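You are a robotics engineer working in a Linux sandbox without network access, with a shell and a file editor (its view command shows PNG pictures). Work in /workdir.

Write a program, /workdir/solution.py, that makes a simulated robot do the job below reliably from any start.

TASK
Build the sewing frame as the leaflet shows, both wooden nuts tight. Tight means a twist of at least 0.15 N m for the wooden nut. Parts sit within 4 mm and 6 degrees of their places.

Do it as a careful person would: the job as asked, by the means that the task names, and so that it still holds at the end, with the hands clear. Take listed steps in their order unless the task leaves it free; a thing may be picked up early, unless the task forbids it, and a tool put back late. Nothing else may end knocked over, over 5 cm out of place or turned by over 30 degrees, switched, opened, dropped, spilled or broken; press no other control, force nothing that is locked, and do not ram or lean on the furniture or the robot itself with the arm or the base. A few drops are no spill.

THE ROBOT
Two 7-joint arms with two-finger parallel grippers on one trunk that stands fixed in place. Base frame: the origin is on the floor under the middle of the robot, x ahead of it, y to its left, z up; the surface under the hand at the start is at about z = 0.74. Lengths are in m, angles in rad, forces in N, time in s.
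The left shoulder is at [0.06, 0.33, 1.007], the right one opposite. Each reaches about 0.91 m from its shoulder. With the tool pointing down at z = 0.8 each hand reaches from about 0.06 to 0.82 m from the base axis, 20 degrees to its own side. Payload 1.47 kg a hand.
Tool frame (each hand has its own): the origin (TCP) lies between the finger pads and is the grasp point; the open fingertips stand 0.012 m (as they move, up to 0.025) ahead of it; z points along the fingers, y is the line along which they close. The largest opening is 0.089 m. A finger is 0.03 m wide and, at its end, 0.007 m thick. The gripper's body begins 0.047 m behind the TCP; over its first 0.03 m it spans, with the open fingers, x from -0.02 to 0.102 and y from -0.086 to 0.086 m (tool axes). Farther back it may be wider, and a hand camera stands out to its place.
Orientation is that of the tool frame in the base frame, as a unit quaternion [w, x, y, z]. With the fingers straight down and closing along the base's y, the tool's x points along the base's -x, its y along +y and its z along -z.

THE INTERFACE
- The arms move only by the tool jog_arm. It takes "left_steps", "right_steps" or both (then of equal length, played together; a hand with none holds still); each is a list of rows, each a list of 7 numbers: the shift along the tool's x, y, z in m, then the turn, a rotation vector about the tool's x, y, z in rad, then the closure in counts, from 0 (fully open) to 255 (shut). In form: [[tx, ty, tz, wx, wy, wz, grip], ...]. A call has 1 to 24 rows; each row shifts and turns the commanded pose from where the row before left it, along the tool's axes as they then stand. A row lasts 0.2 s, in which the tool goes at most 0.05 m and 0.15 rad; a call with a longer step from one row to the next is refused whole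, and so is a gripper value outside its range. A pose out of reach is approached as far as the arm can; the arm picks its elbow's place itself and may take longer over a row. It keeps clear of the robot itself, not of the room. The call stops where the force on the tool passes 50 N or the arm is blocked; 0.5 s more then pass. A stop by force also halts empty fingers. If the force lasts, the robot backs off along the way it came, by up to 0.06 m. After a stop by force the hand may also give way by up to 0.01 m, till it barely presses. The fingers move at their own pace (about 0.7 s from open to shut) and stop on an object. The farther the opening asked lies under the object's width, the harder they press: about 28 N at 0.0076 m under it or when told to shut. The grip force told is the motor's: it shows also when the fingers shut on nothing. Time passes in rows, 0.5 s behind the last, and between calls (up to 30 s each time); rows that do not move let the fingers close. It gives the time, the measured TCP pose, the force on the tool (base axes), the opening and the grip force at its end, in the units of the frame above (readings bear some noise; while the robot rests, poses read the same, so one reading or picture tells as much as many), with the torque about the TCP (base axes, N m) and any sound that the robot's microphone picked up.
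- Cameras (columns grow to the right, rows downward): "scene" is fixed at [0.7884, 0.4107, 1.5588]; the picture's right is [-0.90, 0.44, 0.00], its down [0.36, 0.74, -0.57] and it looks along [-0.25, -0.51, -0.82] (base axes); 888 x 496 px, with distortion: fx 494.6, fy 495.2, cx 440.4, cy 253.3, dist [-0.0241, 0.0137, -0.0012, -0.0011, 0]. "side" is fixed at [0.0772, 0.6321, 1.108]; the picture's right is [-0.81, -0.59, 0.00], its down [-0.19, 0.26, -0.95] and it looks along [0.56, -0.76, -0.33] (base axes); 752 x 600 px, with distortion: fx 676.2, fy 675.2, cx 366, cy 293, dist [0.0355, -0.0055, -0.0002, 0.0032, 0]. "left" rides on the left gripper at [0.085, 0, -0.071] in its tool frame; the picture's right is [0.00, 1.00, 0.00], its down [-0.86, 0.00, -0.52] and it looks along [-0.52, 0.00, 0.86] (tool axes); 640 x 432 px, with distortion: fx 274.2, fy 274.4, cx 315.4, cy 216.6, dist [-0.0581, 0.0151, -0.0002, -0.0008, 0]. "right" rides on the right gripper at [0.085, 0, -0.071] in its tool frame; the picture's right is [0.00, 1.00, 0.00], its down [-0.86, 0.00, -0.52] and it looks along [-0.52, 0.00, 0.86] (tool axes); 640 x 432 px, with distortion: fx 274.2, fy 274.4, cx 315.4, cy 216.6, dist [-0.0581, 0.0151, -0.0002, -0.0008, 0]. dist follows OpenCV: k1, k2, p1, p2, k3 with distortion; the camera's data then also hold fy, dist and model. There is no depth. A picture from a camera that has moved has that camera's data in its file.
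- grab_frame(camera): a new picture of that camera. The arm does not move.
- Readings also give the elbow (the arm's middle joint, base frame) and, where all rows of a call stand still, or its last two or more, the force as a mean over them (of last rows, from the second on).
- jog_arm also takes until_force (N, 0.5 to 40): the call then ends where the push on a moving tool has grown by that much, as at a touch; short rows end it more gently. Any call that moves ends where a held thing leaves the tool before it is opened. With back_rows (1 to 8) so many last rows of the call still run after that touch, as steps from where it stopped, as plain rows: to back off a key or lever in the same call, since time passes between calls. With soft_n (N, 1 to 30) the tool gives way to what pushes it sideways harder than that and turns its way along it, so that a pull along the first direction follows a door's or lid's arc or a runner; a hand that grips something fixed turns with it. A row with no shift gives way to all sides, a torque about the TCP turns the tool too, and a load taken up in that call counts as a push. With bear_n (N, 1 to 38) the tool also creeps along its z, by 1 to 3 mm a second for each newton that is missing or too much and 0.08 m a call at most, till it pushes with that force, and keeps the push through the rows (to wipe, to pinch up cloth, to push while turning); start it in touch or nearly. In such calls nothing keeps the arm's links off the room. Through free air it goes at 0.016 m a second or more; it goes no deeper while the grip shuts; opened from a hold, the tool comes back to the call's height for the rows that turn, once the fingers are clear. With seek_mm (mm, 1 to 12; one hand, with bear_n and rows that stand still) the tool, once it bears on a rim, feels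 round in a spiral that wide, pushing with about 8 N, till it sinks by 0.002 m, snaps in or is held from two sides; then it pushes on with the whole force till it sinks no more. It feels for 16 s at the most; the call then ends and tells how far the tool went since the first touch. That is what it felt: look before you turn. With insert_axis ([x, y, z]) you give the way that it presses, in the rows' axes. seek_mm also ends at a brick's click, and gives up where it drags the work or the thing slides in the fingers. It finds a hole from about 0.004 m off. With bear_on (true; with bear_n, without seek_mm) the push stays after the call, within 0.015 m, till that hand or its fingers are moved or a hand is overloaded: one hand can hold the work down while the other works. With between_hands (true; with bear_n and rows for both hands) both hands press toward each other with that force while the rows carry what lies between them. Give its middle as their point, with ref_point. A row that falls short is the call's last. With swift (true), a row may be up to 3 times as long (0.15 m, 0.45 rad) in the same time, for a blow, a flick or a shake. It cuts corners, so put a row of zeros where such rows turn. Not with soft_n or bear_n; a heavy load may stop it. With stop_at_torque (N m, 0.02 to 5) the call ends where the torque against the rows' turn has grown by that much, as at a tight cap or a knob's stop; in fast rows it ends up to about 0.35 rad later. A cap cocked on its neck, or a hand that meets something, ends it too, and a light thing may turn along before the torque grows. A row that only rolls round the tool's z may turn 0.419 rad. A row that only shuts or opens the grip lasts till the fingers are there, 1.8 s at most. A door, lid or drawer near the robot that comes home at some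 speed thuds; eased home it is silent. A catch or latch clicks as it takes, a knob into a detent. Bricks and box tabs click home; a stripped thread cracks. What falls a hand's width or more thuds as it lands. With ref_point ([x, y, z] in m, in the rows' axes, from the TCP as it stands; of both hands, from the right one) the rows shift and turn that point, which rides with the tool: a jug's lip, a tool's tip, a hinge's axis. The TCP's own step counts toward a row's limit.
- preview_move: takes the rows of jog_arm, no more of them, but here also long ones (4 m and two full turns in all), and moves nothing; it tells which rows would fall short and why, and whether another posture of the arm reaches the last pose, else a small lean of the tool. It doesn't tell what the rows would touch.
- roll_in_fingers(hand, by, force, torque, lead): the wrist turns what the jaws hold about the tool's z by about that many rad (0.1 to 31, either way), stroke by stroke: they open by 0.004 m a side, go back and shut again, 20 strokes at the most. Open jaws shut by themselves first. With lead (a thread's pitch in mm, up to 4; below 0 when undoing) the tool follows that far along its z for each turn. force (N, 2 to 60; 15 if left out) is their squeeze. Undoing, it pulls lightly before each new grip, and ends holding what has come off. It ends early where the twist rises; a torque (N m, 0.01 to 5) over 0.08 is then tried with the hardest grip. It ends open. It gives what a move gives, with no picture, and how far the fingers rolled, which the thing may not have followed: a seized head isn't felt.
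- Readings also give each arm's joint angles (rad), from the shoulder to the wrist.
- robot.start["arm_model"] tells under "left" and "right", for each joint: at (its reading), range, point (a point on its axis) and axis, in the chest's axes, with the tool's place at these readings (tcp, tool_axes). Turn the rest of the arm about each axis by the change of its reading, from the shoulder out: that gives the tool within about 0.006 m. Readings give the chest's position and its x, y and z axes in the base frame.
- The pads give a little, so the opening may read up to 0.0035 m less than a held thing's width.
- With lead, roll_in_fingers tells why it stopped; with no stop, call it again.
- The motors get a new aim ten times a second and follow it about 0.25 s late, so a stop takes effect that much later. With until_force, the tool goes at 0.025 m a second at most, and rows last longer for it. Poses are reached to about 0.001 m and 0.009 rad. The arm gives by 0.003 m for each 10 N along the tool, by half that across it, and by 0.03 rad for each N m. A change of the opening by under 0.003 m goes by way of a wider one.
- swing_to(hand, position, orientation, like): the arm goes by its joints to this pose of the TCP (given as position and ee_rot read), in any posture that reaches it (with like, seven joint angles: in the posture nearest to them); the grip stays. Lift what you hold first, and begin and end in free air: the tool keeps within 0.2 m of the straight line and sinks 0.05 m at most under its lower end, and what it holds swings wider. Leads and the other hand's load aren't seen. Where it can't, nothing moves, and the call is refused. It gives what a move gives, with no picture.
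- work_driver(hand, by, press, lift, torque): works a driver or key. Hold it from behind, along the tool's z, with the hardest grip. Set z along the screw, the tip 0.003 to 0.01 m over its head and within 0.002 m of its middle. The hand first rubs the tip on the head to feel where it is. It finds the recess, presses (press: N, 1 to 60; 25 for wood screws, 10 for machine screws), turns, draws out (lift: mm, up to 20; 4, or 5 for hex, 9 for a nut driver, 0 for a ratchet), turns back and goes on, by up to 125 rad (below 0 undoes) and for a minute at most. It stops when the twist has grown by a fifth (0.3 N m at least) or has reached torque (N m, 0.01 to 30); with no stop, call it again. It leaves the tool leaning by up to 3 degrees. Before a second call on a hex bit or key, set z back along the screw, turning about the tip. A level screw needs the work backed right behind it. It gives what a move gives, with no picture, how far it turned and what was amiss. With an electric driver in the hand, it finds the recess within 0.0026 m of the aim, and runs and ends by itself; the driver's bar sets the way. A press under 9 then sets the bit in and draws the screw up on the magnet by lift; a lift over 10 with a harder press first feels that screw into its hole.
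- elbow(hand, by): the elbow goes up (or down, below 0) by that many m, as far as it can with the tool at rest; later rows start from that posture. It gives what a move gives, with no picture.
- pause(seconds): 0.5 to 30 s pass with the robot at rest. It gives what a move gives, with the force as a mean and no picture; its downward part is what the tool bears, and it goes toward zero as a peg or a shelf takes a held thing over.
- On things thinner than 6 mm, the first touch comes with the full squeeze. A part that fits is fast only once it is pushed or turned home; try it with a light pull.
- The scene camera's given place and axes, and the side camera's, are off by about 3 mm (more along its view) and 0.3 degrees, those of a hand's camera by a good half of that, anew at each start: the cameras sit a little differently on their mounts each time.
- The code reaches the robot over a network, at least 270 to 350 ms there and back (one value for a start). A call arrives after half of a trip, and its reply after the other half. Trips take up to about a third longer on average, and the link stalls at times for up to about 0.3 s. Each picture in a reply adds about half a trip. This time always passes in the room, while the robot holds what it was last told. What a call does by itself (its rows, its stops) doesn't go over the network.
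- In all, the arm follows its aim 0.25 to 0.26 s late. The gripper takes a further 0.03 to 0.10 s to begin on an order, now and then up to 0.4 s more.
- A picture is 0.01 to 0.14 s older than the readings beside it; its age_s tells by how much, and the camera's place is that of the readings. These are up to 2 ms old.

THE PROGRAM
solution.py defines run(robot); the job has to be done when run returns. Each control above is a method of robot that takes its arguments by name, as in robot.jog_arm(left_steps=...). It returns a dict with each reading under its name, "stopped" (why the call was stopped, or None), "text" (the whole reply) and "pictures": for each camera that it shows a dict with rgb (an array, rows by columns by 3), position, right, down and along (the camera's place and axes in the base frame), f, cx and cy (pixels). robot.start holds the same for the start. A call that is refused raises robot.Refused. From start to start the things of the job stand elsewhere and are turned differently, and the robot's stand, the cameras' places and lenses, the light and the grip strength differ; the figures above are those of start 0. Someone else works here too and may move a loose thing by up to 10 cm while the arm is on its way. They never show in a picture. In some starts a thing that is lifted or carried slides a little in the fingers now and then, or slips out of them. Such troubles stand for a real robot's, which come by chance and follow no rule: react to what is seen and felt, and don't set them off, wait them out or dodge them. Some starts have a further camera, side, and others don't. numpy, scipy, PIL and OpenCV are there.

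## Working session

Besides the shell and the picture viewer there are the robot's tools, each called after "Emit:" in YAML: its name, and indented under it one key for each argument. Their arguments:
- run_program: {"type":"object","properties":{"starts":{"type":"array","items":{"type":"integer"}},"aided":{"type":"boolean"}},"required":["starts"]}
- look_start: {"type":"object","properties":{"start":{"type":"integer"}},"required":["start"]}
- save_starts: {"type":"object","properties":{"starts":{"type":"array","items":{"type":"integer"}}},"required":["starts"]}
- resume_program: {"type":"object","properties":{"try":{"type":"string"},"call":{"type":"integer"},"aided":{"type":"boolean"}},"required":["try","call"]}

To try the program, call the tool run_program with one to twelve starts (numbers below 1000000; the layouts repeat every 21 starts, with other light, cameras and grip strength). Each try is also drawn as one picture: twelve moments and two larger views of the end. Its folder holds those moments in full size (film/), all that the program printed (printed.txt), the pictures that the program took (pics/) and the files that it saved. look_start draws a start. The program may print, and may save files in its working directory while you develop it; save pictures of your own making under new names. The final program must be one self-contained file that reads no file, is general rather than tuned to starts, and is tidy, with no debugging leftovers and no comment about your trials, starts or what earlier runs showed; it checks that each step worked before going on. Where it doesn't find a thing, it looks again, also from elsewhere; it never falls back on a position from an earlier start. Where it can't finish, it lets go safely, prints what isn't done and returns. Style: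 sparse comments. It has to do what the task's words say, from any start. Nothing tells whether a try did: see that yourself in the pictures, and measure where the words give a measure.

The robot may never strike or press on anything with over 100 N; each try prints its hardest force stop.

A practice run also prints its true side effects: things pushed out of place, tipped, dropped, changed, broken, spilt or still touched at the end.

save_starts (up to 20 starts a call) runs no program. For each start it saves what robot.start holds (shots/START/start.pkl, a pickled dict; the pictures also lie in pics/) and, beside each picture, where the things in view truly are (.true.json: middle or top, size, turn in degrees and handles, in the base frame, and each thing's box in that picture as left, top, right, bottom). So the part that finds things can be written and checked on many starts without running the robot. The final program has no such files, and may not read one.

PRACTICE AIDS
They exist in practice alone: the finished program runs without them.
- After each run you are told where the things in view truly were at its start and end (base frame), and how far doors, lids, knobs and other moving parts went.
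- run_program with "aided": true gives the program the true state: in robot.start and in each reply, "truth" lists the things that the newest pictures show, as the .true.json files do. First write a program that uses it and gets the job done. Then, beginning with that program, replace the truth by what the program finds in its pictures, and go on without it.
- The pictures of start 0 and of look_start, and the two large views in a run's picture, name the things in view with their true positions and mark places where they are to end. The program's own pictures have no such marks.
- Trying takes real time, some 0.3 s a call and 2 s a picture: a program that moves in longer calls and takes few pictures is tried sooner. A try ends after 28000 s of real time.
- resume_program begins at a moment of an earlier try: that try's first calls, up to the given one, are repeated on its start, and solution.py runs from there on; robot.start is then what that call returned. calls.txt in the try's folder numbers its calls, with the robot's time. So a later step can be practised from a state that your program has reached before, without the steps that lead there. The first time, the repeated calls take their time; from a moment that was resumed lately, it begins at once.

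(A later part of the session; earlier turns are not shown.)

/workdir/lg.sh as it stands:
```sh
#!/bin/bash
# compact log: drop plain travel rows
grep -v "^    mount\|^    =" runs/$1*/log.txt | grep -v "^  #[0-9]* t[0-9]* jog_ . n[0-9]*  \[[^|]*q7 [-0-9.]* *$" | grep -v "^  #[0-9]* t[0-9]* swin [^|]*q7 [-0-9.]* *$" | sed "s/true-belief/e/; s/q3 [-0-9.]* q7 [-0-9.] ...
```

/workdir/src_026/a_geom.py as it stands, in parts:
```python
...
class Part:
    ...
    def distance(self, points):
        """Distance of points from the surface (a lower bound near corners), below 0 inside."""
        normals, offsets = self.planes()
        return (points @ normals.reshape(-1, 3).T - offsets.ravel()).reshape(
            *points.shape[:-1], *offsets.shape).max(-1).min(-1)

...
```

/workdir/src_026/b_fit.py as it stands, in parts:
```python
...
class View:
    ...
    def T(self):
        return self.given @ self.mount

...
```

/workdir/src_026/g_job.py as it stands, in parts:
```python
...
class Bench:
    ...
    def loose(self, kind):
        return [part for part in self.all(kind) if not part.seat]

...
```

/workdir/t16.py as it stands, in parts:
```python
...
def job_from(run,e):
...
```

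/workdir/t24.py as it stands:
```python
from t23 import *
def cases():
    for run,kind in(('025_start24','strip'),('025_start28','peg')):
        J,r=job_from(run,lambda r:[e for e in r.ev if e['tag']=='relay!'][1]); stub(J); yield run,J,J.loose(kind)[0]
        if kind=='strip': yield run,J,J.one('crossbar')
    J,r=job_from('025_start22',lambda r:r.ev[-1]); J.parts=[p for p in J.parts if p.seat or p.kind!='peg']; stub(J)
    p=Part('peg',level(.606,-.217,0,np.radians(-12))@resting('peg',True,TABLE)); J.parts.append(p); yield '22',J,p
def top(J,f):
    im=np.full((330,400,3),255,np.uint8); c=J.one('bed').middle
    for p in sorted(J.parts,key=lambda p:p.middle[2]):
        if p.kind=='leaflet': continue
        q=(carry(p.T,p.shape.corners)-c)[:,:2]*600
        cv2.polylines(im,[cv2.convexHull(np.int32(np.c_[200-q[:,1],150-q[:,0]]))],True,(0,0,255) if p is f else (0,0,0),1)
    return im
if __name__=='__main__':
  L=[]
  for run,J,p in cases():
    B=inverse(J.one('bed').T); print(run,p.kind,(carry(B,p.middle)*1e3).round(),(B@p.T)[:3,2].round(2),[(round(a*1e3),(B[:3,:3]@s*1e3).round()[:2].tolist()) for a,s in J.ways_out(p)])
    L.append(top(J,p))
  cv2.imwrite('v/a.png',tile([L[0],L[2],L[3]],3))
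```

```bash
cd /workdir; cat src/b_fit.py src/c_find.py
```

```text
# ---------------------------------------------------------------- pictures and edge fitting

# Against the table's grey: ranges of log(R/G), log(G/B), redness beyond yellowness, and log brightness.
BEECH = [((0.09, 0.32), (0.2, 0.9), (-0.05, 0.14), (-0.6, 9))]
RED = [((0.28, 9), (0.1, 9), (0.22, 9), (-1.4, 9))]
IVORY = [((0.0, 0.13), (0.11, 0.32), (-0.06, 0.04), (-0.2, 9)), ((0.05, 0.14), (0.22, 0.46), (-0.07, 0.02), (-0.9, -0.4))]
COLOURS = {"bed": BEECH, "crossbar": BEECH, "peg block": BEECH, "upright block": BEECH, "strip": RED, "nut": RED,
           "peg": IVORY, "book": IVORY,
           "upright": [((0.28, 0.65), (0.35, 1.6), (-0.1, 0.24), (-1.8, -0.25))],
           "key": [((0.08, 0.5), (0.4, 9), (-9, -0.06), (-1.5, 9))]}


def alike(kind, parts):
    """The parts that a part of this kind hardly stands out against."""
    return [part for part in parts if kind in COLOURS and COLOURS.get(part.kind) is COLOURS[kind]]


class View:
    """A picture with its camera. Hand cameras share a mount correction that calibrate() learns."""

    def __init__(self, picture, mount, fingers=None):
        self.rgb = picture["rgb"].astype(np.float32)
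        axes = Rotation.from_matrix(np.c_[picture["right"], picture["down"], picture["along"]]).as_matrix()
        self.given = pose(picture["position"], axes)
        self.focal = np.array([picture["f"], picture.get("fy", picture["f"])])
        self.centre = np.array([picture["cx"], picture["cy"]])
        self.lens = np.asarray(picture.get("dist", np.zeros(5)), float)
        self.mount = mount
        self.fingers = fingers
        r, g, b = cv2.split(cv2.GaussianBlur(self.rgb, (0, 0), 0.7))
        self.features = cv2.merge([0.3 * r + 0.5 * g + 0.2 * b, 1.3 * (r - b), 1.3 * (r - 2 * g + b)])
        self.tones = np.log(cv2.merge([(r + 8) / (g + 8), (g + 8) / (b + 8), g + 8]))
        self.tones -= self.table_tone().astype(np.float32)

    def table_tone(self):
        x, y = np.mgrid[0.2:0.9:0.005, -0.4:0.4:0.005]
        pixels = self.project(np.stack([x, y, np.full_like(x, TABLE)], -1))
        tones = self.sample(self.tones, pixels)[self.inside(pixels)]
        tones = tones[(tones[:, 0] < 0.23) & (tones[:, 1] < 0.22) & (tones[:, 2] > 4.1)]
        if len(tones) < 40:
            return np.array([0.08, 0.07, 4.9])
        grey = np.percentile(tones, 40, axis=0)
        for width in (0.06, 0.04):
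            away = np.linalg.norm(tones[:, :2] - grey[:2], axis=1)
            grey = np.median(tones[away <= max(width, away.min())], axis=0)
        return grey

    def match(self, kind, points):
        """How well the picture's colour at the points fits a kind of part, from 0 to 1."""
        red, yellow, light = np.moveaxis(self.sample(self.tones, self.project(points)), -1, 0)
        values, soft = np.stack([red, yellow, red - 0.35 * yellow, light], -1)[..., None, :], (0.05, 0.06, 0.06, 0.3)
        low, high = np.moveaxis(np.float32(COLOURS[kind]), -1, 0)
        return np.clip(1 + np.minimum(values - low, high - values) / np.float32(soft), 0, 1).prod(-1).max(-1)

    @property
    def T(self):
        return self.given @ self.mount

    @property
    def eye(self):
        return self.T[:3, 3]

    def project(self, points):
        T = self.T
        local = (points - T[:3, 3]) @ T[:3, :3]
        flat = np.clip(local[..., :2] / np.maximum(local[..., 2:], 1e-3), -2.5, 2.5)
        x, y = flat[..., 0], flat[..., 1]
        k1, k2, p1, p2, k3 = self.lens
        rr = x * x + y * y
        gain = 1 + rr * (k1 + rr * (k2 + rr * k3))
        bent = np.stack([x * gain + 2 * p1 * x * y + p2 * (rr + 2 * x * x),
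                         y * gain + p1 * (rr + 2 * y * y) + 2 * p2 * x * y], -1)
        return np.where(local[..., 2:] > 0.01, bent * self.focal + self.centre, -1e3)

    def inside(self, pixels, border=3):
        size = np.array(self.rgb.shape[1::-1])
        return ((pixels > border) & (pixels < size - 1 - border)).all(-1)

    def sample(self, image, pixels):
        flat = pixels.reshape(-1, pixels.shape[-2], 2).astype(np.float32)
        values = cv2.remap(image, flat, None, cv2.INTER_LINEAR, borderMode=cv2.BORDER_REPLICATE)
        return values.reshape(pixels.shape[:-1] + image.shape[2:])

    def sees(self, points, covers, grow=1.5 * MM):
        seen = self.inside(self.project(points))
        for cover in [*covers, *([self.fingers] if self.fingers else [])]:
            if seen.any() and self.near_rays(cover, points[seen]):
                seen[seen] = ~cover.hides(self.eye, points[seen], grow)
        return seen

    def against(self, points, parts):
        """Which of the points show with one of the parts behind them."""
        return ~self.sees(points + 0.25 * unit(points - self.eye), parts, 0)

    def near_rays(self, part, points):
        rays, to = points - self.eye, part.middle - self.eye
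        t = np.clip(rays @ to / (rays * rays).sum(1), 0, 1)
        return np.linalg.norm(rays * t[:, None] - to, axis=1).min() < np.linalg.norm(part.shape.size) / 2 + 3 * MM


class Edges:
    """The edges of a part that a view should show, and the picture's contrast across them."""
    STEP = 0.5

    def __init__(self, view, part, covers, reach):
        self.view, self.part = view, part
        table, R = part.shape.edges, part.T[:3, :3]
        points = carry(part.T, table[:, :3])
        sight = unit(view.eye - points)
        one, other = (((table[:, k:k + 3] @ R.T) * sight).sum(1) for k in (6, 9))
        outline = (one > 0) != (other > 0)
        sliver = (table[:, 11] < -0.9) & (one < 0.15) & (other < 0)
        keep = (outline & ~sliver) | ((table[:, 12] > 0) & (other > 0.1) & (one > np.where(table[:, 11] > 0.9, 0, 0.1)))
        keep[keep] = ~part.hides(view.eye, points[keep], -0.15 * MM)
        covers = [cover for cover in covers if cover is not part]
        keep[keep] = view.sees(points[keep], covers)
        self.outline, self.rim = outline[keep], table[keep, 12] == 2
        points, along = points[keep], table[keep, 3:6] @ R.T
        self.pixels = view.project(points)
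        tangent = view.project(points + along * MM) - self.pixels
        spacing = np.linalg.norm(tangent, axis=1)
        tangent = unit(tangent)
        self.normal = tangent[:, ::-1] * [1, -1]
        self.weight = np.where(self.outline, 1.0, np.where(self.rim, 0.7, 0.4)) * np.minimum(spacing, 1)
        if part.kind == "crossbar":
            self.weight[self.outline & view.against(points, alike(part.kind, covers))] *= 0.3
        self.offsets = np.arange(-reach, reach + 0.1, self.STEP)
        self.points = points
        if not len(points):
            self.contrast = np.zeros((0, len(self.offsets)))
            return
        line = np.arange(-reach - 1, reach + 1.1, self.STEP)
        grid = self.pixels[:, None] + line[:, None] * self.normal[:, None]
        left, centre, right = (view.sample(view.features, grid + k * tangent[:, None]) for k in (-1.2, 0, 1.2))
        profile = (left + centre + right) / 3
        across = np.linalg.norm(profile[:, 4:] - profile[:, :-4], axis=-1)
        astray = np.linalg.norm(left - right, axis=-1)[:, 2:-2] / 1.2
        scale = np.maximum(profile[..., 0].max(1, keepdims=True), 60)
        self.contrast = np.maximum(across - 0.5 * astray, 0) / scale

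    def slopes(self, moves, pivot):
        """Pixels across each edge for a unit of each twist."""
        flows = moves[:, None, :3] + np.cross(moves[:, None, 3:], self.points - pivot)
        return (((self.view.project(self.points + 1e-4 * flows) - self.pixels) * self.normal).sum(-1) / 1e-4).T

    def nearest(self, sigma):
        """Offset to the likeliest picture edge, and how much it is worth."""
        c = self.contrast
        peak = np.zeros_like(c, bool)
        peak[:, 1:-1] = (c[:, 1:-1] >= c[:, :-2]) & (c[:, 1:-1] > c[:, 2:])
        merit = peak * c * np.exp(-0.5 * (self.offsets / sigma) ** 2)
        rows, best = np.arange(len(c)), np.clip(merit.argmax(1), 1, len(self.offsets) - 2)
        a, b, d = (c[rows, best + k] for k in (-1, 0, 1))
        offset = self.offsets[best] + self.STEP * np.clip(0.5 * (a - d) / (a - 2 * b + d - 1e-9), -1, 1)
        return offset, peak[rows, best] * b * b / (b * b + 0.04 ** 2)


def moves(shifts=(), turns=()):
    """Twists that a fit may use: (direction, likely error) pairs of shifts and of turns."""
    return np.array([np.r_[d * s, 0, 0, 0] for d, s in shifts] + [np.r_[0, 0, 0, d * s] for d, s in turns])


def on_table(shift, turn=0.0):
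    return moves([(X, shift), (Y, shift)], [(Z, turn)] if turn else [])


def askew(part, lift):
    x, y = part.T[:3, :2].T
    return np.vstack([moves([(Z, lift)], [(y, 0.1), (x, 0.06)]), on_table(1.5 * MM, 0.01)])


def snap(part, views, covers, freedom, pivot):
    """Tries all poses within the first three twists and takes the one with most edge contrast."""
    freedom = freedom[:3]
    probes = [Edges(v, part, covers, 1) for v in views]
    reaches = [np.abs(e.slopes(freedom, pivot)).max(0, initial=0) for e in probes]
    steps = np.clip(np.ceil(np.max(reaches, 0) / 1.2), 1, 14 if len(freedom) > 2 else 40).astype(int)
    grid = np.array(list(itertools.product(*[np.linspace(-1, 1, 2 * n + 1) for n in steps])), np.float32)
    score = np.zeros(len(grid))
    for view, reach in zip(views, reaches):
        e = Edges(view, part, covers, int(min(reach.sum() + 2, 70)))
        pick = slice(None, None, 1 + len(e.points) // 250)
        if len(e.points):
            merit = ndimage.maximum_filter1d(e.contrast[pick] / (e.contrast[pick] + 0.1), 3)
            merit = (merit - merit.mean(1, keepdims=True)) * e.weight[pick, None] * pick.step
            at = (e.slopes(freedom, pivot)[pick].astype(np.float32) @ grid.T - e.offsets[0]) / e.STEP
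            at = np.clip(np.rint(at).astype(np.int32), 0, merit.shape[1] - 1)
            score += np.take_along_axis(merit, at, 1).sum(0)
    score -= 0.04 * max(score.max(), 1) * (grid ** 2).sum(1)
    part.T = twisted(part.T, grid[score.argmax()] @ freedom, pivot)


def fit(part, views, covers, freedom, pivot=None):
    """Moves a part onto its picture edges. Returns the share of them that was met, in the worst direction."""
    pivot = part.middle if pivot is None else pivot
    snap(part, views, covers, freedom, pivot)
    total, prior = np.zeros(len(freedom)), 4 * np.eye(len(freedom))
    for sigma in (2.5, 1.8, 1.3, 1.0, 1.0):
        A, b, met, due = prior, -prior @ total, prior, prior
        for view in views:
            e = Edges(view, part, covers, 5)
            offset, worth = e.nearest(1.5 * sigma)
            weight = e.weight * worth / (1 + (offset / (0.7 * sigma)) ** 2) ** 2
            J = e.slopes(freedom, pivot)
            A, b = A + J.T @ (J * weight[:, None]), b + J.T @ (weight * offset)
            telling = J.T * e.weight * (e.outline | e.rim)
            met, due = met + telling * worth * (np.abs(offset) < 1.5) @ J, due + telling @ J
        step = np.linalg.solve(A, b)
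        total += step
        part.T = twisted(part.T, step @ freedom, pivot)
    return linalg.eigvalsh(met, due)[0]


def calibrate(parts, views, covers):
    """Fits level parts and the mounts of the cameras that saw them, all at once."""
    mounts = list({id(v.mount): v.mount for v in views}.values())
    errors = np.array([2 * MM, 2 * MM, 4 * MM] + [0.004] * 3)
    freedom = on_table(0.02, 0.1)
    size = 6 * len(mounts) + 3 * len(parts)
    for sigma in (3.0, 2.5, 2.0, 1.5, 1.2, 1.0, 1.0):
        A, b = np.eye(size) * 4, np.zeros(size)
        for m, mount in enumerate(mounts):
            b[6 * m:6 * m + 6] = -4 * np.r_[mount[:3, 3], rotvec(mount[:3, :3])] / errors
        for view, (k, part) in itertools.product(views, enumerate(parts)):
            e = Edges(view, part, covers, 7)
            offset, worth = e.nearest(1.5 * sigma)
            weight = e.weight * worth / (1 + (offset / (0.7 * sigma)) ** 2) ** 2
            axes = view.T[:3, :3].T
            m = next(i for i, mount in enumerate(mounts) if mount is view.mount)
            J = np.zeros((len(offset), size))
            J[:, 6 * m:6 * m + 6] = -e.slopes(moves(zip(axes, errors[:3]), zip(axes, errors[3:])), view.eye)
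            J[:, 6 * len(mounts) + 3 * k:][:, :3] = e.slopes(freedom, part.middle)
            A, b = A + J.T @ (J * weight[:, None]), b + J.T @ (weight * offset)
        step = np.linalg.solve(A, b)
        for m, mount in enumerate(mounts):
            change = step[6 * m:6 * m + 6] * errors
            mount[:] = mount @ pose(change[:3], rotation(change[3:]))
        for k, part in enumerate(parts):
            part.T = twisted(part.T, step[6 * len(mounts) + 3 * k:][:3] @ freedom, part.middle)


# ---------------------------------------------------------------- finding parts

LIKELY, SURE = 0.36, 0.55
ROUND = ("nut", "upright", "peg")
LONG = ("strip", "crossbar")
REVERSIBLE = ("nut", *LONG)
LYING = {"peg": Y * 1.45, "upright": Y * np.pi / 2, "key": X * np.pi / 2, "strip": X * np.pi / 2,
         "crossbar": X * np.pi / 2}


def resting(kind, lying, floor):
    """The part's pose on a surface, with its middle over the origin."""
    shape = SHAPES[kind]
    R = rotation(LYING[kind] if lying else np.zeros(3))
    return pose(np.r_[-(R @ shape.middle)[:2], floor - (shape.corners @ R[2]).min()], R)


def colour_spots(kind, rest, views, known, area, count):
    """Poses over an area where the pictures show the part's colour, with other colours around it."""
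    part, pitch = Part(kind, rest), 3 * MM
    x, y = np.mgrid[area[0, 0]:area[1, 0]:pitch, area[0, 1]:area[1, 1]:pitch]
    corners = carry(rest, part.shape.corners)
    heights = corners[:, 2].min() + np.ptp(corners[:, 2]) * np.array([0.35, 0.65, 0.87])
    maps, covers = [], [p for p in known if p.kind != "upright" and p.shape.size.max() > 0.12]
    for z in heights:
        points = np.stack([x, y, np.full_like(x, z)], -1)
        coarse = points[::2, ::2]
        seen = [np.kron(v.sees(coarse.reshape(-1, 3), covers, 0).reshape(coarse.shape[:2]), np.ones((2, 2)))
                [:len(x), :x.shape[1]] for v in views]
        maps.append(np.float32(sum(v.match(kind, points) * s for v, s in zip(views, seen)) / (sum(seen) + 0.4)))
    radius = np.linalg.norm(corners[:, :2], axis=1).max()
    period = 2 * np.pi if lean_of(rest) > 1 else np.pi * (kind not in ROUND)
    yaws = np.arange(0, period + 1e-9, min(0.4, 0.008 / radius))
    reach = int(radius / pitch) + 4
    u, v = np.mgrid[-reach:reach + 1, -reach:reach + 1] * pitch
    sections = [np.float32(part.distance(np.stack([u, v, np.full_like(u, z)], -1)) < pitch / 3) for z in heights]
    kernels = []
    for inside in sections:
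        around = cv2.dilate(inside, np.ones((7, 7))) - cv2.dilate(inside, np.ones((3, 3)))
        kernels.append((inside / max(inside.sum(), 1) - 0.6 * around / max(around.sum(), 1)) / len(heights))
    best, turn = np.full(x.shape, -1.0), np.zeros(x.shape)
    for yaw in yaws:
        warp = cv2.getRotationMatrix2D((reach, reach), np.degrees(yaw), 1)
        score = sum(cv2.filter2D(m, -1, cv2.warpAffine(k, warp, k.shape), borderType=cv2.BORDER_CONSTANT)
                    for m, k in zip(maps, kernels))
        best, turn = np.maximum(best, score), np.where(score > best, yaw, turn)
    peaks = np.argwhere((best == ndimage.maximum_filter(best, 7)) & (best > 0.12))
    peaks = sorted(map(tuple, peaks), key=lambda at: -best[at])
    return [level(x[at], y[at], 0, turn[at]) @ rest for at in peaks[:count]]


def core_points(part):
    return carry(part.T, np.vstack([0.7 * (a[::max(1, len(a) // 4)] * (1 - t) + b[::max(1, len(a) // 4)] * t)
                                    + 0.3 * (a.mean(0) * (1 - t) + b.mean(0) * t)
                                    for a, b in part.shape.solids for t in (0.3, 0.6, 0.85)]))


def likeness(part, views, covers):
    """How well the views bear the part out (0 to 1), and in about how many views it shows."""
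    tally, shown, points = np.zeros((3, 2)), 0.0, core_points(part)
    for view in views:
        e = Edges(view, part, covers, 3)
        offset, worth = e.nearest(1.5)
        hits = np.c_[e.weight * worth * (np.abs(offset) < 1.3), e.weight]
        tally[:2] += hits[e.outline].sum(0), hits[e.rim].sum(0)
        seen = view.sees(points, [c for c in covers if c is not part])
        if seen.any() and part.kind in COLOURS:
            tally[2] += view.match(part.kind, points[seen]).sum(), seen.sum()
        shown += seen.mean()
    outline = tally[0, 0] / max(tally[0, 1], 8)
    holes, colour = (tally[1:, 0] + 1e-6) / (tally[1:, 1] + 1e-6)
    return outline * (0.6 + 0.4 * holes) * (0.4 + 0.6 * colour), shown


def settle(part, views, covers, shift):
    """Fits a part that rests on something."""
    turn = min(0.45, 2 * shift / part.shape.size.max() + 0.02)
    standing = not part.lying
    fit(part, views, covers, on_table(shift, 0 if standing and part.kind == "peg" else turn))
    if not standing and len(views) > 1:
        across = unit(np.cross(part.T[:3, part.shape.size.argmax()], Z))
        for _ in range(2):
            fit(part, views, covers, moves([(Z, shift), (across, shift)], [(across, 2 * turn)]))
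            fit(part, views, covers, on_table(shift / 2, turn / 2))
    elif part.kind == "peg" and len(views) > 1 and any(c.distance(part.middle) < 0.012 for c in covers if c is not part):
        fit(part, views, covers, moves([(X, 0.005), (Y, 0.005), (Z, 0.01)], [(X, 0.06), (Y, 0.06)]))


def colour_volume(part, views, covers):
    """A function that tells how well the views agree on the part's colour at points around it."""
    reach = part.shape.size.max() / 2 + 0.025
    pitch = reach / 32
    corner = part.middle - reach
    points = corner + pitch * np.moveaxis(np.indices((65, 65, 65)), 0, -1)
    seen = [view.inside(view.project(points)) for view in views]
    volume = (sum(view.match(part.kind, points) * s for view, s in zip(views, seen)) / (sum(seen) + 0.2)) ** 2
    for cover in covers:
        if cover.shape.holes:
            inside = (np.abs(carry(inverse(cover.T), points) - cover.shape.middle) < cover.shape.size / 2).all(-1)
            volume[inside] = 0.3 if part.kind != "crossbar" else -0.3
    volume[points[..., 2] < TABLE] = -1
    volume = ndimage.gaussian_filter(volume, 0.7)
    return lambda at: ndimage.map_coordinates(volume, np.moveaxis((at - corner) / pitch, -1, 0), order=1)


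def tumble(part, views, covers, pinch=None):
    """The pose of a part that may lie any way up, fitted into the volume of its colour and then to edges."""
    shape, volume = part.shape, colour_volume(part, views, covers)
    body = (CHANCE.random((600, 3)) - 0.5) * shape.size
    body = body[Part(part.kind, pose(-shape.middle)).distance(body) < 0][:100]
    turns = Rotation.random(4000, random_state=CHANCE).as_matrix()[None]
    middles = part.middle + CHANCE.normal(size=(1, 4000, 3)) * (0.005 + 0.05 * shape.size.max())
    for step in 0.8 ** np.arange(14):
        scores = volume(body @ turns.swapaxes(-1, -2) + middles[..., None, :]).mean(-1)
        best = (0, np.argsort(-scores[0])[:40]) if step == 1 else (np.arange(40), scores.argmax(1))
        noise = CHANCE.normal(size=(40, 30, 6)) * step * (np.arange(30) > 0)[:, None]
        spin = 0.5 * np.minimum(1, 0.03 / (shape.size.sum() - shape.size))
        turns = turns[best][:, None] @ rotation((noise[..., 3:] * spin).reshape(-1, 3)).reshape(40, 30, 3, 3)
        middles = middles[best][:, None] + noise[..., :3] * 0.006
    trials = []
    for k in np.argsort(-scores[best]):
        trial = Part(part.kind, pose(middles[k, 0], turns[k, 0]) @ pose(-shape.middle))
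        if len(trials) < 10 and all((other.distance(core_points(trial)) > 0).mean() > 0.05 for other in trials):
            trials.append(trial)
    trials += [trial.flipped() for trial in trials[:4]]
    for trial in trials:
        for scale in (1, 0.5):
            freedom = moves([(axis, 0.005 * scale) for axis in np.eye(3)], zip(trial.T[:3, :3].T, spin * scale))
            fit(trial, views, covers, freedom)
            fit(trial, views, covers, freedom[::-1])
        merit, shown = likeness(trial, views, covers)
        trial.merit = merit * min(1, shown) * (0.5 + 0.5 * volume(carry(trial.T, body + shape.middle)).mean())
    if pinch is not None:
        held_at = carry(inverse(part.T), pinch)
        trials = [t for t in trials if t.distance(pinch) < 5 * MM and np.linalg.norm(carry(t.T, held_at) - pinch) < 0.025]
    best = max((t for t in trials if not overlaps(t, covers)), key=lambda trial: trial.merit, default=part)
    return (best.flipped() if part.kind in REVERSIBLE and best.T[2, 2] < 0 else best).T


def overlaps(part, others):
    points = core_points(part)
    return any((other.distance(points) < -MM).mean() > 0.6 or other.distance(part.middle) < -2 * MM for other in others)


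def find(kind, count, views, known, area, rests):
    """Up to count further parts of a kind, the likeliest first. rests holds (lying, floor) pairs."""
    found = []
    for lying, floor in rests:
        spots = colour_spots(kind, resting(kind, lying, floor), views, known, area, 25)
        fresh = (T for T in spots if not overlaps(Part(kind, T), known + [p for p in found if p.merit > SURE]))
        for T in itertools.islice(fresh, 3 * count + 3):
            twins = [Part(kind, T)]
            if kind in ("bed", "peg block") or (lying and kind in ("peg", "upright", "key")):
                twins.append(Part(kind, twisted(T, np.r_[0, 0, 0, Z * np.pi], twins[0].middle)))
            for twin in twins:
                settle(twin, views, known, 7 * MM + 0.08 * twin.shape.size[2] * (not lying))
                merit, shown = likeness(twin, views, known)
                twin.merit = merit * min(1, 0.55 + 0.25 * shown)
            ranked, found = sorted(found + twins, key=lambda part: -part.merit), []
            for part in ranked:
                if part.merit > LIKELY and not overlaps(part, known + found):
                    found.append(part)
            if len(found) >= count and found[count - 1].merit > SURE:
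                return found[:count]
    return found[:count]


def find_leaflet(views, known, bed):
    """The leaflet stands behind the work and faces the robot."""
    candidates = []
    for dx, dy in itertools.product((0.21, 0.26, 0.31), (-0.12, -0.06, 0, 0.06, 0.12)):
        part = Part("leaflet", level(bed.middle[0] + dx, bed.middle[1] + dy, TABLE, -np.pi / 2))
        for shift in (0.035, 0.008):
            fit(part, views, known, on_table(shift, 2 * shift))
        part.merit = likeness(part, views, known)[0]
        candidates.append(part)
    return max(candidates, key=lambda part: part.merit)
```

```bash
cd /workdir; ./lg.sh 026_start67 150 | tac | sed '/^DROP peg/q' | tac | grep -v "^> search\|^< search\|^> resurvey\|^< resurvey" | grep  "^< study\|^> study\|TROUBLE\|^> take\|^> free\|^< free" | head -70 | cut -c1-120; cat runs/026_start67*/printed.txt
```

```text
< TROUBLE put the peg was dropped on purpose peg e [-97.4 14.4 -64.8] yaw 0.0 tilt 90/0.1
> study peg[417.7 -208.0 763.0] 
< study peg e [-1.5 -0.8 0.0] yaw -0.0 tilt 0/0.0 0.57
> take peg[418.5 -208.2 763.0] right cost 2.6 lean -10 w 16+14
> study peg[622.4 -310.2 749.7] 
< study peg e [0.4 -0.2 -1.2] yaw -0.5 tilt 90/90.4 0.75
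> free peg[621.6 -310.8 749.2] 
> study peg[736.6 -312.0 749.2] 
< study peg e [-99.2 7.9 -10.0] yaw -0.2 tilt 90/119.8 0.15
< TROUBLE drag the peg isn't where it was peg e [-99.2 7.9 -10.0] yaw -0.2 tilt 90/119.8
< TROUBLE free the peg isn't where it was peg e [-99.2 7.9 -10.0] yaw -0.2 tilt 90/119.8
> study peg[628.6 -309.9 749.4] 
< study peg e [0.1 -0.1 -1.3] yaw 0.2 tilt 90/91.2 0.77
> free peg[627.9 -310.9 749.3] 
> study peg[742.9 -312.1 749.3] 
< study peg e [-116.5 9.9 -4.0] yaw 0.4 tilt 90/106.2 0.15
< TROUBLE drag the peg isn't where it was peg e [-116.5 9.9 -4.0] yaw 0.4 tilt 90/106.2
< TROUBLE free the peg isn't where it was peg e [-116.5 9.9 -4.0] yaw 0.4 tilt 90/106.2
> study peg[631.4 -308.8 749.9] 
< study peg e [-0.3 -0.6 -1.4] yaw 0.3 tilt 90/91.8 0.70
> free peg[631.3 -310.4 749.4] 
> study peg[741.3 -311.6 749.4] 
< study peg e [-118.5 9.6 -6.3] yaw -0.5 tilt 90/87.6 0.15
< TROUBLE drag the peg isn't where it was peg e [-118.5 9.6 -6.3] yaw -0.5 tilt 90/87.6
< TROUBLE free the peg isn't where it was peg e [-118.5 9.6 -6.3] yaw -0.5 tilt 90/87.6
> study peg[632.7 -308.3 748.6] 
< study peg e [0.6 -0.7 -1.5] yaw 0.2 tilt 90/91.2 0.77
> free peg[632.4 -309.3 749.5] 
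> study peg[729.2 -284.5 749.5] 
< study peg e [-90.7 -26.9 7.5] yaw 0.4 tilt 90/90.6 0.15
< TROUBLE drag the peg isn't where it was peg e [-90.7 -26.9 7.5] yaw 0.4 tilt 90/90.6
< TROUBLE free the peg isn't where it was peg e [-90.7 -26.9 7.5] yaw 0.4 tilt 90/90.6
> study peg[644.8 -301.1 751.5] 
< study peg e [-0.5 -0.2 -1.5] yaw -0.3 tilt 90/90.4 0.72
> free peg[644.5 -302.8 749.5] 
> study peg[739.5 -303.8 749.5] 
< study peg e [-98.8 -29.8 11.4] yaw 0.2 tilt 90/78.6 0.15
< TROUBLE drag the peg isn't where it was peg e [-98.8 -29.8 11.4] yaw 0.2 tilt 90/78.6
< TROUBLE free the peg isn't where it was peg e [-98.8 -29.8 11.4] yaw 0.2 tilt 90/78.6
Trouble: the peg was dropped on purpose.
Trouble: the peg was dropped on purpose.
Trouble: the peg isn't where it was.
Trouble: the peg isn't where it was.
Trouble: the peg isn't where it was.
Trouble: the peg isn't where it was.
Trouble: the peg isn't where it was.
Not fitted: 1 x peg
VERDICT BAD worst 54.2 [('peg', 54, 0)]
```

```bash
cd /workdir; ./lg.sh 026_start67 230 | grep -A2 "^> drag" | grep -v "^--" | sed "s/'insert_axis': \[[^]]*\]//" | head -9; for r in runs/02[2-6]*; do grep -h -A30 "^> drag" $r/log.txt | grep "^> drag\|^> study\|^< study" | awk -v r=$(basename $r) '/^> drag/{a=$0;n=0} /^> study/{if(n==0)b=$0} /^< study/{if(n==0)print r,a,b,$(NF); n++}' | sed 's/> drag//; s/> study//' | head -4; done
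```

```text
> drag peg[621.6 -310.8 749.2] 
  #615 t1402 r n16  3} [633.7 -322.0 779.6] F[-0.3, -0.9, 0.3] w0.0   15 : touch
  #616 t1406 r n17 {'bear_n': 4, } [748.8 -323.2 764.9] F[-3.2, 0.1, 4.3] w0.0  
> drag peg[627.9 -310.9 749.3] 
  #675 t1521 r n16  3} [636.3 -319.2 779.0] F[0.8, -1.1, 1.0] w0.0   14 : touch
  #676 t1525 r n17 {'bear_n': 4, } [751.5 -320.9 764.6] F[-3.4, -0.9, 4.8] w0.0  
> drag peg[631.3 -310.4 749.4] 
  #737 t1646 r n16  3} [640.0 -318.6 778.9] F[-0.1, -0.8, 0.6] w0.0   15 : touch
  #738 t1650 r n16 {'bear_n': 4, } [749.4 -320.5 764.7] F[-3.7, 0.9, 6.4] w0.0  
025_start23  strip[343.9 15.9 748.1]   strip[308.6 34.6 748.1]  0.87
025_start33  nut[835.2 -45.9 747.0]   nut[824.9 -28.8 747.0]  0.15
026_start67  peg[621.6 -310.8 749.2]   peg[736.6 -312.0 749.2]  0.15
026_start67  peg[627.9 -310.9 749.3]   peg[742.9 -312.1 749.3]  0.15
026_start67  peg[631.3 -310.4 749.4]   peg[741.3 -311.6 749.4]  0.15
026_start67  peg[632.4 -309.3 749.5]   peg[729.2 -284.5 749.5]  0.15
026_start73  upright[810.4 314.8 755.5]   upright[775.3 333.9 755.5]  0.62
026_start73  upright[815.6 316.9 754.7]   upright[776.0 338.4 754.7]  0.67
026_start73  upright[805.7 326.9 754.7]   upright[776.5 333.9 754.7]  0.56
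026_start73  upright[805.4 327.0 754.9]   upright[776.2 334.0 754.9]  0.66
026_start75  peg[910.2 67.7 766.6]   peg[866.5 91.9 766.6]  0.15
026_start75  peg[921.3 91.2 762.6]   peg[868.8 120.3 762.6]  0.15
```

```bash
cd /workdir; export OMP_NUM_THREADS=1 OPENBLAS_NUM_THREADS=1; cat > t29.py <<'E'
from t24 import *
J,r=job_from('026_start67',lambda r:[e for e in r.ev if e['tag']=='relay'][0])
p=J.loose('peg')[0]; A=top(J,p); print(p.middle,p.T[:3,2],[ (q.kind,round(q.distance(p.middle)*1e3)) for q in J.parts if q.distance(p.middle)<0.06])
J2,r2=job_from('026_start73',lambda r:[e for e in r.ev if e['tag']=='relay'][0]); p=[q for q in J2.loose('upright') if q.lying][0]; B=top(J2,p); print(p.middle,p.T[:3,2],[ (q.kind,round(q.distance(p.middle)*1e3)) for q in J2.parts if q.distance(p.middle)<0.06])
e=[e for e in r.ev if e['tag']=='relay'][0]; v,P=r.get(e['pics']-2); e2=[e for e in r2.ev if e['tag']=='relay'][0]; v2,P=r2.get(e2['pics']-2)
f=lambda v:cv2.resize(v.rgb[:,:,::-1].astype(np.uint8),(400,270))
cv2.imwrite('v/a.png',np.vstack([np.hstack([A,B]),np.hstack([f(v),f(v2)])]))
E
python t29.py
```

```text
[ 0.62161717 -0.31077044  0.74916944] [ 0.96639197 -0.25697332 -0.00716055] [('peg block', 21), ('peg', -3)]
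[0.81043726 0.31480293 0.75548116] [0.01616064 0.99983088 0.00877794] [('upright', -11)]
```

View /workdir/v/a.png

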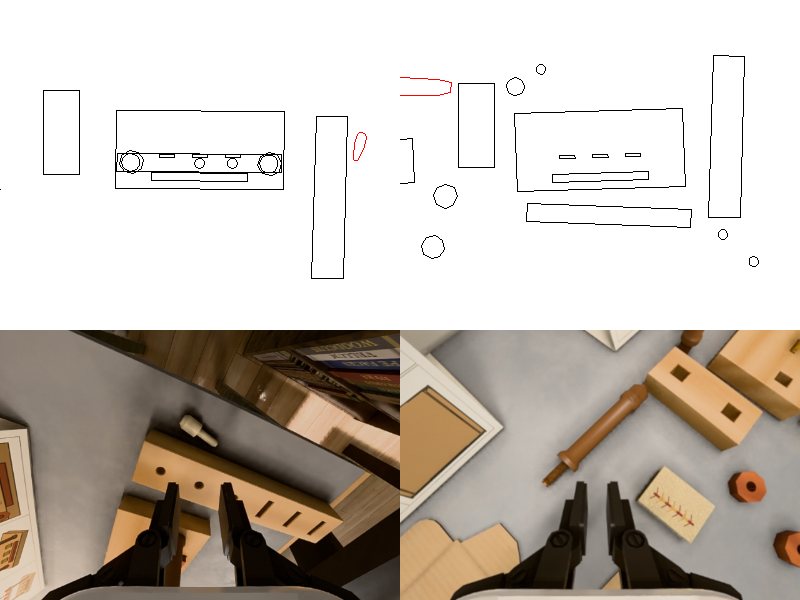

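```bash
cd /workdir; for s in 63 75 83 68; do echo == $s; ./lg.sh 026_start$s 150 | grep -B1 -A1 "^DROP peg" | cut -c1-130;  ./lg.sh 026_start$s 150 | tac | sed '/^DROP peg/q' | tac | grep "^< study peg\|^> take\|TROUBLE" | sed -n 2,7p; done; echo; grep -h -B3 "slipped out" runs/0[12]*/log.txt | grep "TROUBLE \(put\|take\|hand_over\|set_down\)" | cut -c1-130
```

```text
== 63
> put peg[568.1 -325.0 814.0] right cost 0.5 lean 0 w 16+14
DROP peg [569.7 -297.3 885.8]
< TROUBLE put the peg was dropped on purpose peg e [203.9 168.0 -66.0] yaw 0.1 tilt 90/0.1
< study peg e [-48.1 -263.1 -32.1] yaw -0.2 tilt 90/82.1 0.15
< study peg e [-0.6 -0.0 -1.2] yaw -0.5 tilt 90/90.4 0.78
> take peg[772.6 -157.0 749.2] right cost 10.9 lean 70 w 8+5
< study peg e [-223.9 -196.6 139.8] yaw -0.0 tilt 0/1.8 0.34
< study peg e [-225.3 -199.5 142.8] yaw -0.0 tilt 0/1.3 0.28
< study peg e [-225.1 -199.4 143.1] yaw -0.0 tilt 0/1.2 0.30
== 75
> put peg[501.3 -131.5 811.2] right cost 1.1 lean 10 w 16+14
DROP peg [501.7 -132.0 859.0]
< TROUBLE put the peg was dropped on purpose peg e [30.7 1.5 -63.2] yaw 0.1 tilt 90/0.3
--
  #740 t1720 l n1  [530.5 -79.4 838.9] F[-0.6, -0.7, -0.4] w0.0  heard: thud
DROP peg [520.2 -80.9 820.2]
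< TROUBLE hand_over the peg was dropped on purpose peg e [159.0 -21.5 104.2] yaw 0.2 tilt 0/88.6
< study peg e [-226.5 -171.8 136.7] yaw -0.3 tilt 0/153.7 0.59
< study peg e [-221.2 -163.7 136.4] yaw 0.0 tilt 0/155.9 0.42
< study peg e [-197.9 -202.8 120.2] yaw 0.4 tilt 0/130.7 0.15
< TROUBLE drag the peg isn't where it was peg e [-197.9 -202.8 120.2] yaw 0.4 tilt 0/130.7
< TROUBLE free the peg isn't where it was peg e [-197.9 -202.8 120.2] yaw 0.4 tilt 0/130.7
< study peg e [33.5 -363.7 144.4] yaw 0.0 tilt 0/74.9 0.15
== 83
  #472 t1223 l n5  [230.8 -80.7 931.1] F[0.1, -0.4, -0.5] w27.5  heard: thud, thud
DROP peg [237.4 -75.2 877.6]
< TROUBLE put the peg was dropped on purpose peg e [185.0 53.2 90.8] yaw 0.2 tilt 0/0.0
< study peg e [-22.0 -353.1 127.8] yaw 0.3 tilt 0/71.5 0.15
< study peg e [27.9 -382.1 134.2] yaw -0.5 tilt 0/83.5 0.15
< study peg e [-206.2 -146.9 144.3] yaw -0.0 tilt 0/0.6 0.15
< study peg e [-205.8 -131.9 149.3] yaw 0.0 tilt 0/2.2 0.15
< study peg e [-210.2 -147.1 150.8] yaw 0.0 tilt 0/2.7 0.26
< study peg e [-205.5 -146.0 142.9] yaw -0.0 tilt 0/1.7 0.15
== 68
  #399 t1080 r n13  [638.4 -50.0 1001.9] F[-0.1, -0.4, -0.4] w27.4  heard: thud
DROP peg [639.1 -43.5 944.2]
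< TROUBLE put the peg was dropped on purpose peg e [-133.7 49.7 -19.2] yaw 0.1 tilt 0/0.1
< study peg e [0.3 0.5 0.0] yaw 0.0 tilt 0/0.0 0.54
< study peg e [0.1 0.6 -1.1] yaw 0.0 tilt 0/1.1 0.58
< study peg e [0.1 0.7 -1.2] yaw 0.0 tilt 0/1.9 0.57
< study peg e [0.2 0.5 -1.2] yaw 0.0 tilt 0/1.9 0.56
< study peg e [0.3 0.5 -1.2] yaw 0.0 tilt 0/1.9 0.55
< study peg e [0.1 1.2 -1.2] yaw 0.0 tilt 0/1.9 0.57

< TROUBLE put the crossbar slipped out crossbar true-belief [-78.7 -20.3 -243.1] yaw 4.3 tilt 0/0.5
< TROUBLE put the nut slipped out nut true-belief [-22.7 54.0 -255.4] yaw 4.5 tilt 0/0.1
< TROUBLE put the upright slipped out upright true-belief [57.3 -14.3 -176.5] yaw -18.6 tilt 89/0.2
< TROUBLE put the strip slipped out strip true-belief [-2.8 4.2 -57.7] yaw -1.9 tilt 0/0.2
< TROUBLE set_down the nut slipped out nut true-belief [12.8 17.1 -33.0] yaw 5.6 tilt 1/0.2
< TROUBLE put the crossbar slipped out crossbar true-belief [-57.8 37.3 -212.4] yaw -1.5 tilt 90/0.3
< TROUBLE put the strip slipped out strip true-belief [-107.8 -4.6 -62.2] yaw -0.3 tilt 0/0.0
< TROUBLE take the key slipped out key true-belief [-2.6 -2.5 -46.3] yaw -9.9 tilt 58/0.0
< TROUBLE set_down the nut slipped out nut true-belief [20.8 56.8 -50.7] yaw 17.9 tilt 180/0.1
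< TROUBLE take the nut slipped out nut true-belief [-12.0 -19.8 -50.5] yaw -3.6 tilt 0/0.1
< TROUBLE put the peg slipped out peg true-belief [16.5 -35.2 -64.7] yaw 0.4 tilt 0/0.5
< TROUBLE take the key slipped out key true-belief [1.0 -1.4 -50.6] yaw 1.0 tilt 6/0.0
< TROUBLE put the upright slipped out upright true-belief [49.6 64.5 -102.5] yaw -4.3 tilt 0/0.2
< TROUBLE put the nut slipped out nut true-belief [-133.1 26.0 -42.1] yaw -3.2 tilt 0/6.2
< TROUBLE put the strip slipped out strip true-belief [-1.5 -2.0 -41.9] yaw -0.3 tilt 55/0.1
< TROUBLE put the peg slipped out peg true-belief [-38.8 -21.5 -62.4] yaw 0.4 tilt 0/1.0
< TROUBLE put the nut slipped out nut true-belief [29.4 -1.7 -261.6] yaw 19.3 tilt 0/0.5
< TROUBLE take the strip slipped out strip true-belief [-2.3 2.6 -51.2] yaw -6.7 tilt 0/0.2
< TROUBLE put the strip slipped out strip true-belief [-99.6 -47.6 -63.6] yaw 0.2 tilt 0/0.2
```

```bash
cd /workdir; grep -A22 "^> take peg\[772" runs/026_start63*/log.txt | cut -c1-170 | grep -v "pic[0-9]"; echo; grep -B12 "^DROP peg" runs/026_start83*/log.txt | cut -c1-130; python - <<'E'
import pickle,glob,json,numpy as np
P=[]
for f in glob.glob('/workdir/shots/*/pics/*scene.true.json')[:40]:
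    t=json.load(open(f)); 
    for x in (t if isinstance(t,list) else t.get('things',[])):
        if 'table' in x['name'] or 'desk' in x['name']: print(f,x); break
E
```

```text
> take peg[772.6 -157.0 749.2] right cost 10.9 lean 70 w 8+5
  #475 t1284 jog_ r n11  [768.3 -182.9 838.7] F[0.5, -0.9, 0.4] M[0.0, 0.04, 0.03] w12.9 q3 -0.14 q7 0.5 
  #476 t1287 jog_ r n11  [770.3 -174.3 830.9] F[0.7, -0.6, 0.7] M[0.0, -0.03, 0.01] w12.9 q3 -0.09 q7 -0.4 
  #477 t1290 jog_ r n11  [773.2 -164.1 822.7] F[0.5, -0.3, 0.8] M[0.02, 0.01, 0.02] w12.9 q3 -0.04 q7 -1.3 
  #478 t1292 jog_ r n4  [773.5 -160.7 820.6] F[0.8, 0.8, 0.1] M[-0.02, -0.02, -0.02] w12.9 q3 -0.03 q7 -1.6 
    fit 0.87 l0.94 v1 moved [0.4 -0.3 0.0] [-0.   0.   0.8] peg true-belief [-1.0 0.3 -1.2] yaw -0.3 tilt 90/90.4
  #480 t1294 jog_ r n1  [774.5 -161.7 806.9] F[-0.2, 0.1, 0.0] M[-0.02, 0.0, 0.01] w12.9 q3 -0.02 q7 -1.6 
  #481 t1298 jog_ r n13 {'until_force': 5} [773.2 -160.9 770.0] F[0.8, 0.9, 1.8] M[0.02, -0.06, 0.01] w12.9 q3 -0.03 q7 -1.6 
  #482 t1299 jog_ r n1  [773.3 -161.1 769.7] F[-0.4, -0.7, -0.2] M[-0.04, 0.01, -0.01] w7.6 q3 -0.03 q7 -1.6 
  #483 t1301 jog_ r n5  [773.5 -160.1 818.6] F[-0.2, 0.2, 0.3] M[-0.03, -0.02, 0.01] w7.6 q3 -0.02 q7 -1.6 
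< take peg true-belief [-1.8 4.1 -1.1] yaw -0.4 tilt 90/90.4 
> hand_over peg[771.8 -157.1 798.1] left cost 13.5 lean -30 w 16+14
  #484 t1304 jog_ r n11  [645.9 -62.0 1014.6] F[1.0, 0.3, -0.1] M[0.01, 0.05, 0.0] w7.6 q3 0.03 q7 -1.0 
  #485 t1306 jog_ r n7  [520.2 36.7 1005.2] F[-0.3, 0.1, -0.2] M[0.0, -0.02, 0.01] w7.6 q3 0.02 q7 -0.3 
  #486 t1309 jog_ r n7  [436.5 102.4 861.6] F[0.2, -1.3, -0.2] M[0.01, 0.01, 0.0] w7.6 q3 0.10 q7 0.0 
  #487 t1312 jog_ l n12  [366.6 290.9 965.6] F[-0.1, 0.0, -1.4] M[0.01, -0.01, 0.0] w30.2 q3 0.24 q7 0.8 
  #488 t1314 swin l n0  [366.1 291.6 965.3] F[-0.2, 0.3, 0.4] M[0.04, 0.02, 0.01] w30.2 q3 0.01 q7 0.9 
  #489 t1317 jog_ l n11  [389.5 276.3 899.4] F[-0.1, -0.1, -0.2] M[0.01, 0.03, 0.0] w30.2 q3 -0.10 q7 1.3 
  #490 t1319 jog_ l n8  [475.0 187.2 901.0] F[0.2, 0.3, 0.0] M[0.01, 0.0, 0.0] w30.2 q3 -0.02 q7 2.0 
  #491 t1320 jog_ l n2  [489.7 173.7 902.4] F[0.0, 0.1, -0.5] M[-0.02, -0.01, 0.01] w30.2 q3 -0.01 q7 2.1 
    held peg true-belief [2.8 1.8 1.7] yaw -0.2 tilt 54/54.2

  #465 t1211 jog_ l n6  [314.7 -167.7 845.7] F[0.2, -0.5, 0.2] M[0.03, -0.02, -0.03] w30.5 q3 0.31 q7 -0.4 
  #466 t1212 swin l n0  [315.2 -168.7 844.6] F[-0.1, 0.3, -0.6] M[-0.04, 0.0, 0.01] w30.5 q3 -0.01 q7 -0.5 
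  #467 pic77 left
    fit 0.91 l0.57 v1 moved [0.5 0.7 0.0] [0. 0. 0.] peg true-belief [0.4 -1.0 0.0] yaw -0.0 tilt 0/0.0
  #468 t1214 jog_ l n1  [316.4 -169.3 828.8] F[0.9, -0.3, 0.5] M[-0.04, -0.02, 0.03] w30.5 q3 -0.01 q7 -0.5 
  #469 t1217 jog_ l n12 {'until_force': 5} [315.6 -168.3 794.1] F[0.6, -0.7, -0.6] M[-0.01, -0.02, 0.01] w30.5 q3 -0.00 q7 -0.5 
  #470 t1219 jog_ l n1  [315.5 -168.4 794.2] F[-1.0, 0.1, -0.5] M[0.0, 0.0, -0.03] w15.6 q3 -0.00 q7 -0.5 
  #471 t1221 jog_ l n5  [315.0 -166.6 843.4] F[0.3, 0.7, 0.3] M[0.01, -0.02, -0.03] w15.6 q3 0.01 q7 -0.5 
< take peg true-belief [-0.0 -1.8 -0.2] yaw 0.2 tilt 0/0.0 
> put peg[315.0 -166.2 812.2] left cost 1.0 lean 0 w 16+14
  #472 t1223 jog_ l n5  [230.8 -80.7 931.1] F[0.1, -0.4, -0.5] M[-0.02, 0.02, -0.04] w27.5 q3 0.04 q7 -0.2 heard: thud, thud
  #473 t1224 jog_ l n1  [230.8 -80.8 931.1] F[-0.7, 0.5, 0.5] M[0.0, 0.0, 0.0] w0.0 q3 0.04 q7 -0.2 
DROP peg [237.4 -75.2 877.6]
```

```bash
cd /workdir; ./lg.sh 026_start63 170 | grep -A26 "^> hand_over peg\[771" | grep -v "pic[0-9]" | cut -c1-150; cat runs/026_start63*/printed.txt | head -8; ./lg.sh 026_start63 170 | grep "DROP\|^> take peg\|^< inspect peg"
```

```text
> hand_over peg[771.8 -157.1 798.1] left cost 13.5 lean -30 w 16+14
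    held peg e [2.8 1.8 1.7] yaw -0.2 tilt 54/54.2
    fit 0.75 l0.77 v2 moved [3.0 1.5 2.8] [ 0.4 -0.5 -0.1] peg e [-0.2 0.4 -1.1] yaw 0.1 tilt 54/53.5
    fit 0.74 l0.77 v2 moved [3.0 1.5 2.8] [ 0.4 -0.5 -0.1] peg e [-0.2 0.4 -1.1] yaw 0.1 tilt 54/53.5
  #495 t1326 l n12  4} [473.8 129.7 871.7] F[-0.4, 0.5, -0.6] w30.2  
< hand_over peg e [-1.4 0.1 0.4] yaw 0.2 tilt 53/53.4 
> put peg[450.4 114.9 849.6] left cost 13.5 lean -30 w 16+14
    held peg e [-0.9 -0.6 -1.3] yaw 0.0 tilt 0/0.2
    fit 0.72 l0.77 v1 moved [0.6 0.4 0.0] [0.  0.  0.3] crossbar e [-1.0 0.1 0.0] yaw -0.5 tilt 0/0.0
    fit 0.95 l0.62 v1 moved [0.2 -0.2 -0.0] [0. 0. 0.] peg e [-1.1 -0.3 -1.3] yaw 0.0 tilt 0/0.2
  #509 t1355 l n7  5} [588.7 -74.8 966.1] F[-0.6, 0.3, 0.4] w15.7  
  #510 t1361 l n24  5} [589.7 -74.4 939.4] F[-0.7, -0.3, 0.9] w15.7   23 : touch
< insert peg e [-0.9 -0.5 -1.0] yaw -0.5 tilt 0/0.1 True
< put peg e [-0.9 -0.5 -1.0] yaw -0.5 tilt 0/0.1 
    fit 0.89 l0.77 v1 moved [-0.0 0.0 1.5] [0. 0. 0.] peg e [-0.4 0.1 -1.5] yaw -0.5 tilt 0/0.0
    fit 0.89 l0.77 v1 moved [-0.0 0.0 -4.5] [0. 0. 0.] peg e [-0.4 0.1 -1.5] yaw -0.5 tilt 0/0.0
< inspect peg e [-0.4 0.1 0.0] yaw -0.5 tilt 0/0.0 True
> search ['peg'] 
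Trouble: the strip was dropped on purpose.
Trouble: the upright was dropped on purpose.
Trouble: the peg was dropped on purpose.
Trouble: no loose peg was found.
Trouble: no loose peg was found.
Trouble: no loose peg was found.
Trouble: no loose peg was found.
Trouble: no loose peg was found.
DROPS {0, 9, 4}
DROP strip [470.7 23.8 807.4]
DROP upright [643.1 -96.3 843.8]
> take peg[566.8 -183.8 748.5] right cost 6.3 lean 90 w 16+14
> take peg[569.9 -325.5 763.0] right cost 0.5 lean 0 w 16+14
DROP peg [569.7 -297.3 885.8]
> take peg[772.6 -157.0 749.2] right cost 10.9 lean 70 w 8+5
< inspect peg e [-0.4 0.1 0.0] yaw -0.5 tilt 0/0.0 True
> take peg[444.6 -85.9 749.4] left cost 0.2 lean -90 w 8+14
< inspect peg e [-0.7 0.3 0.0] yaw 0.4 tilt 0/0.0 True
```

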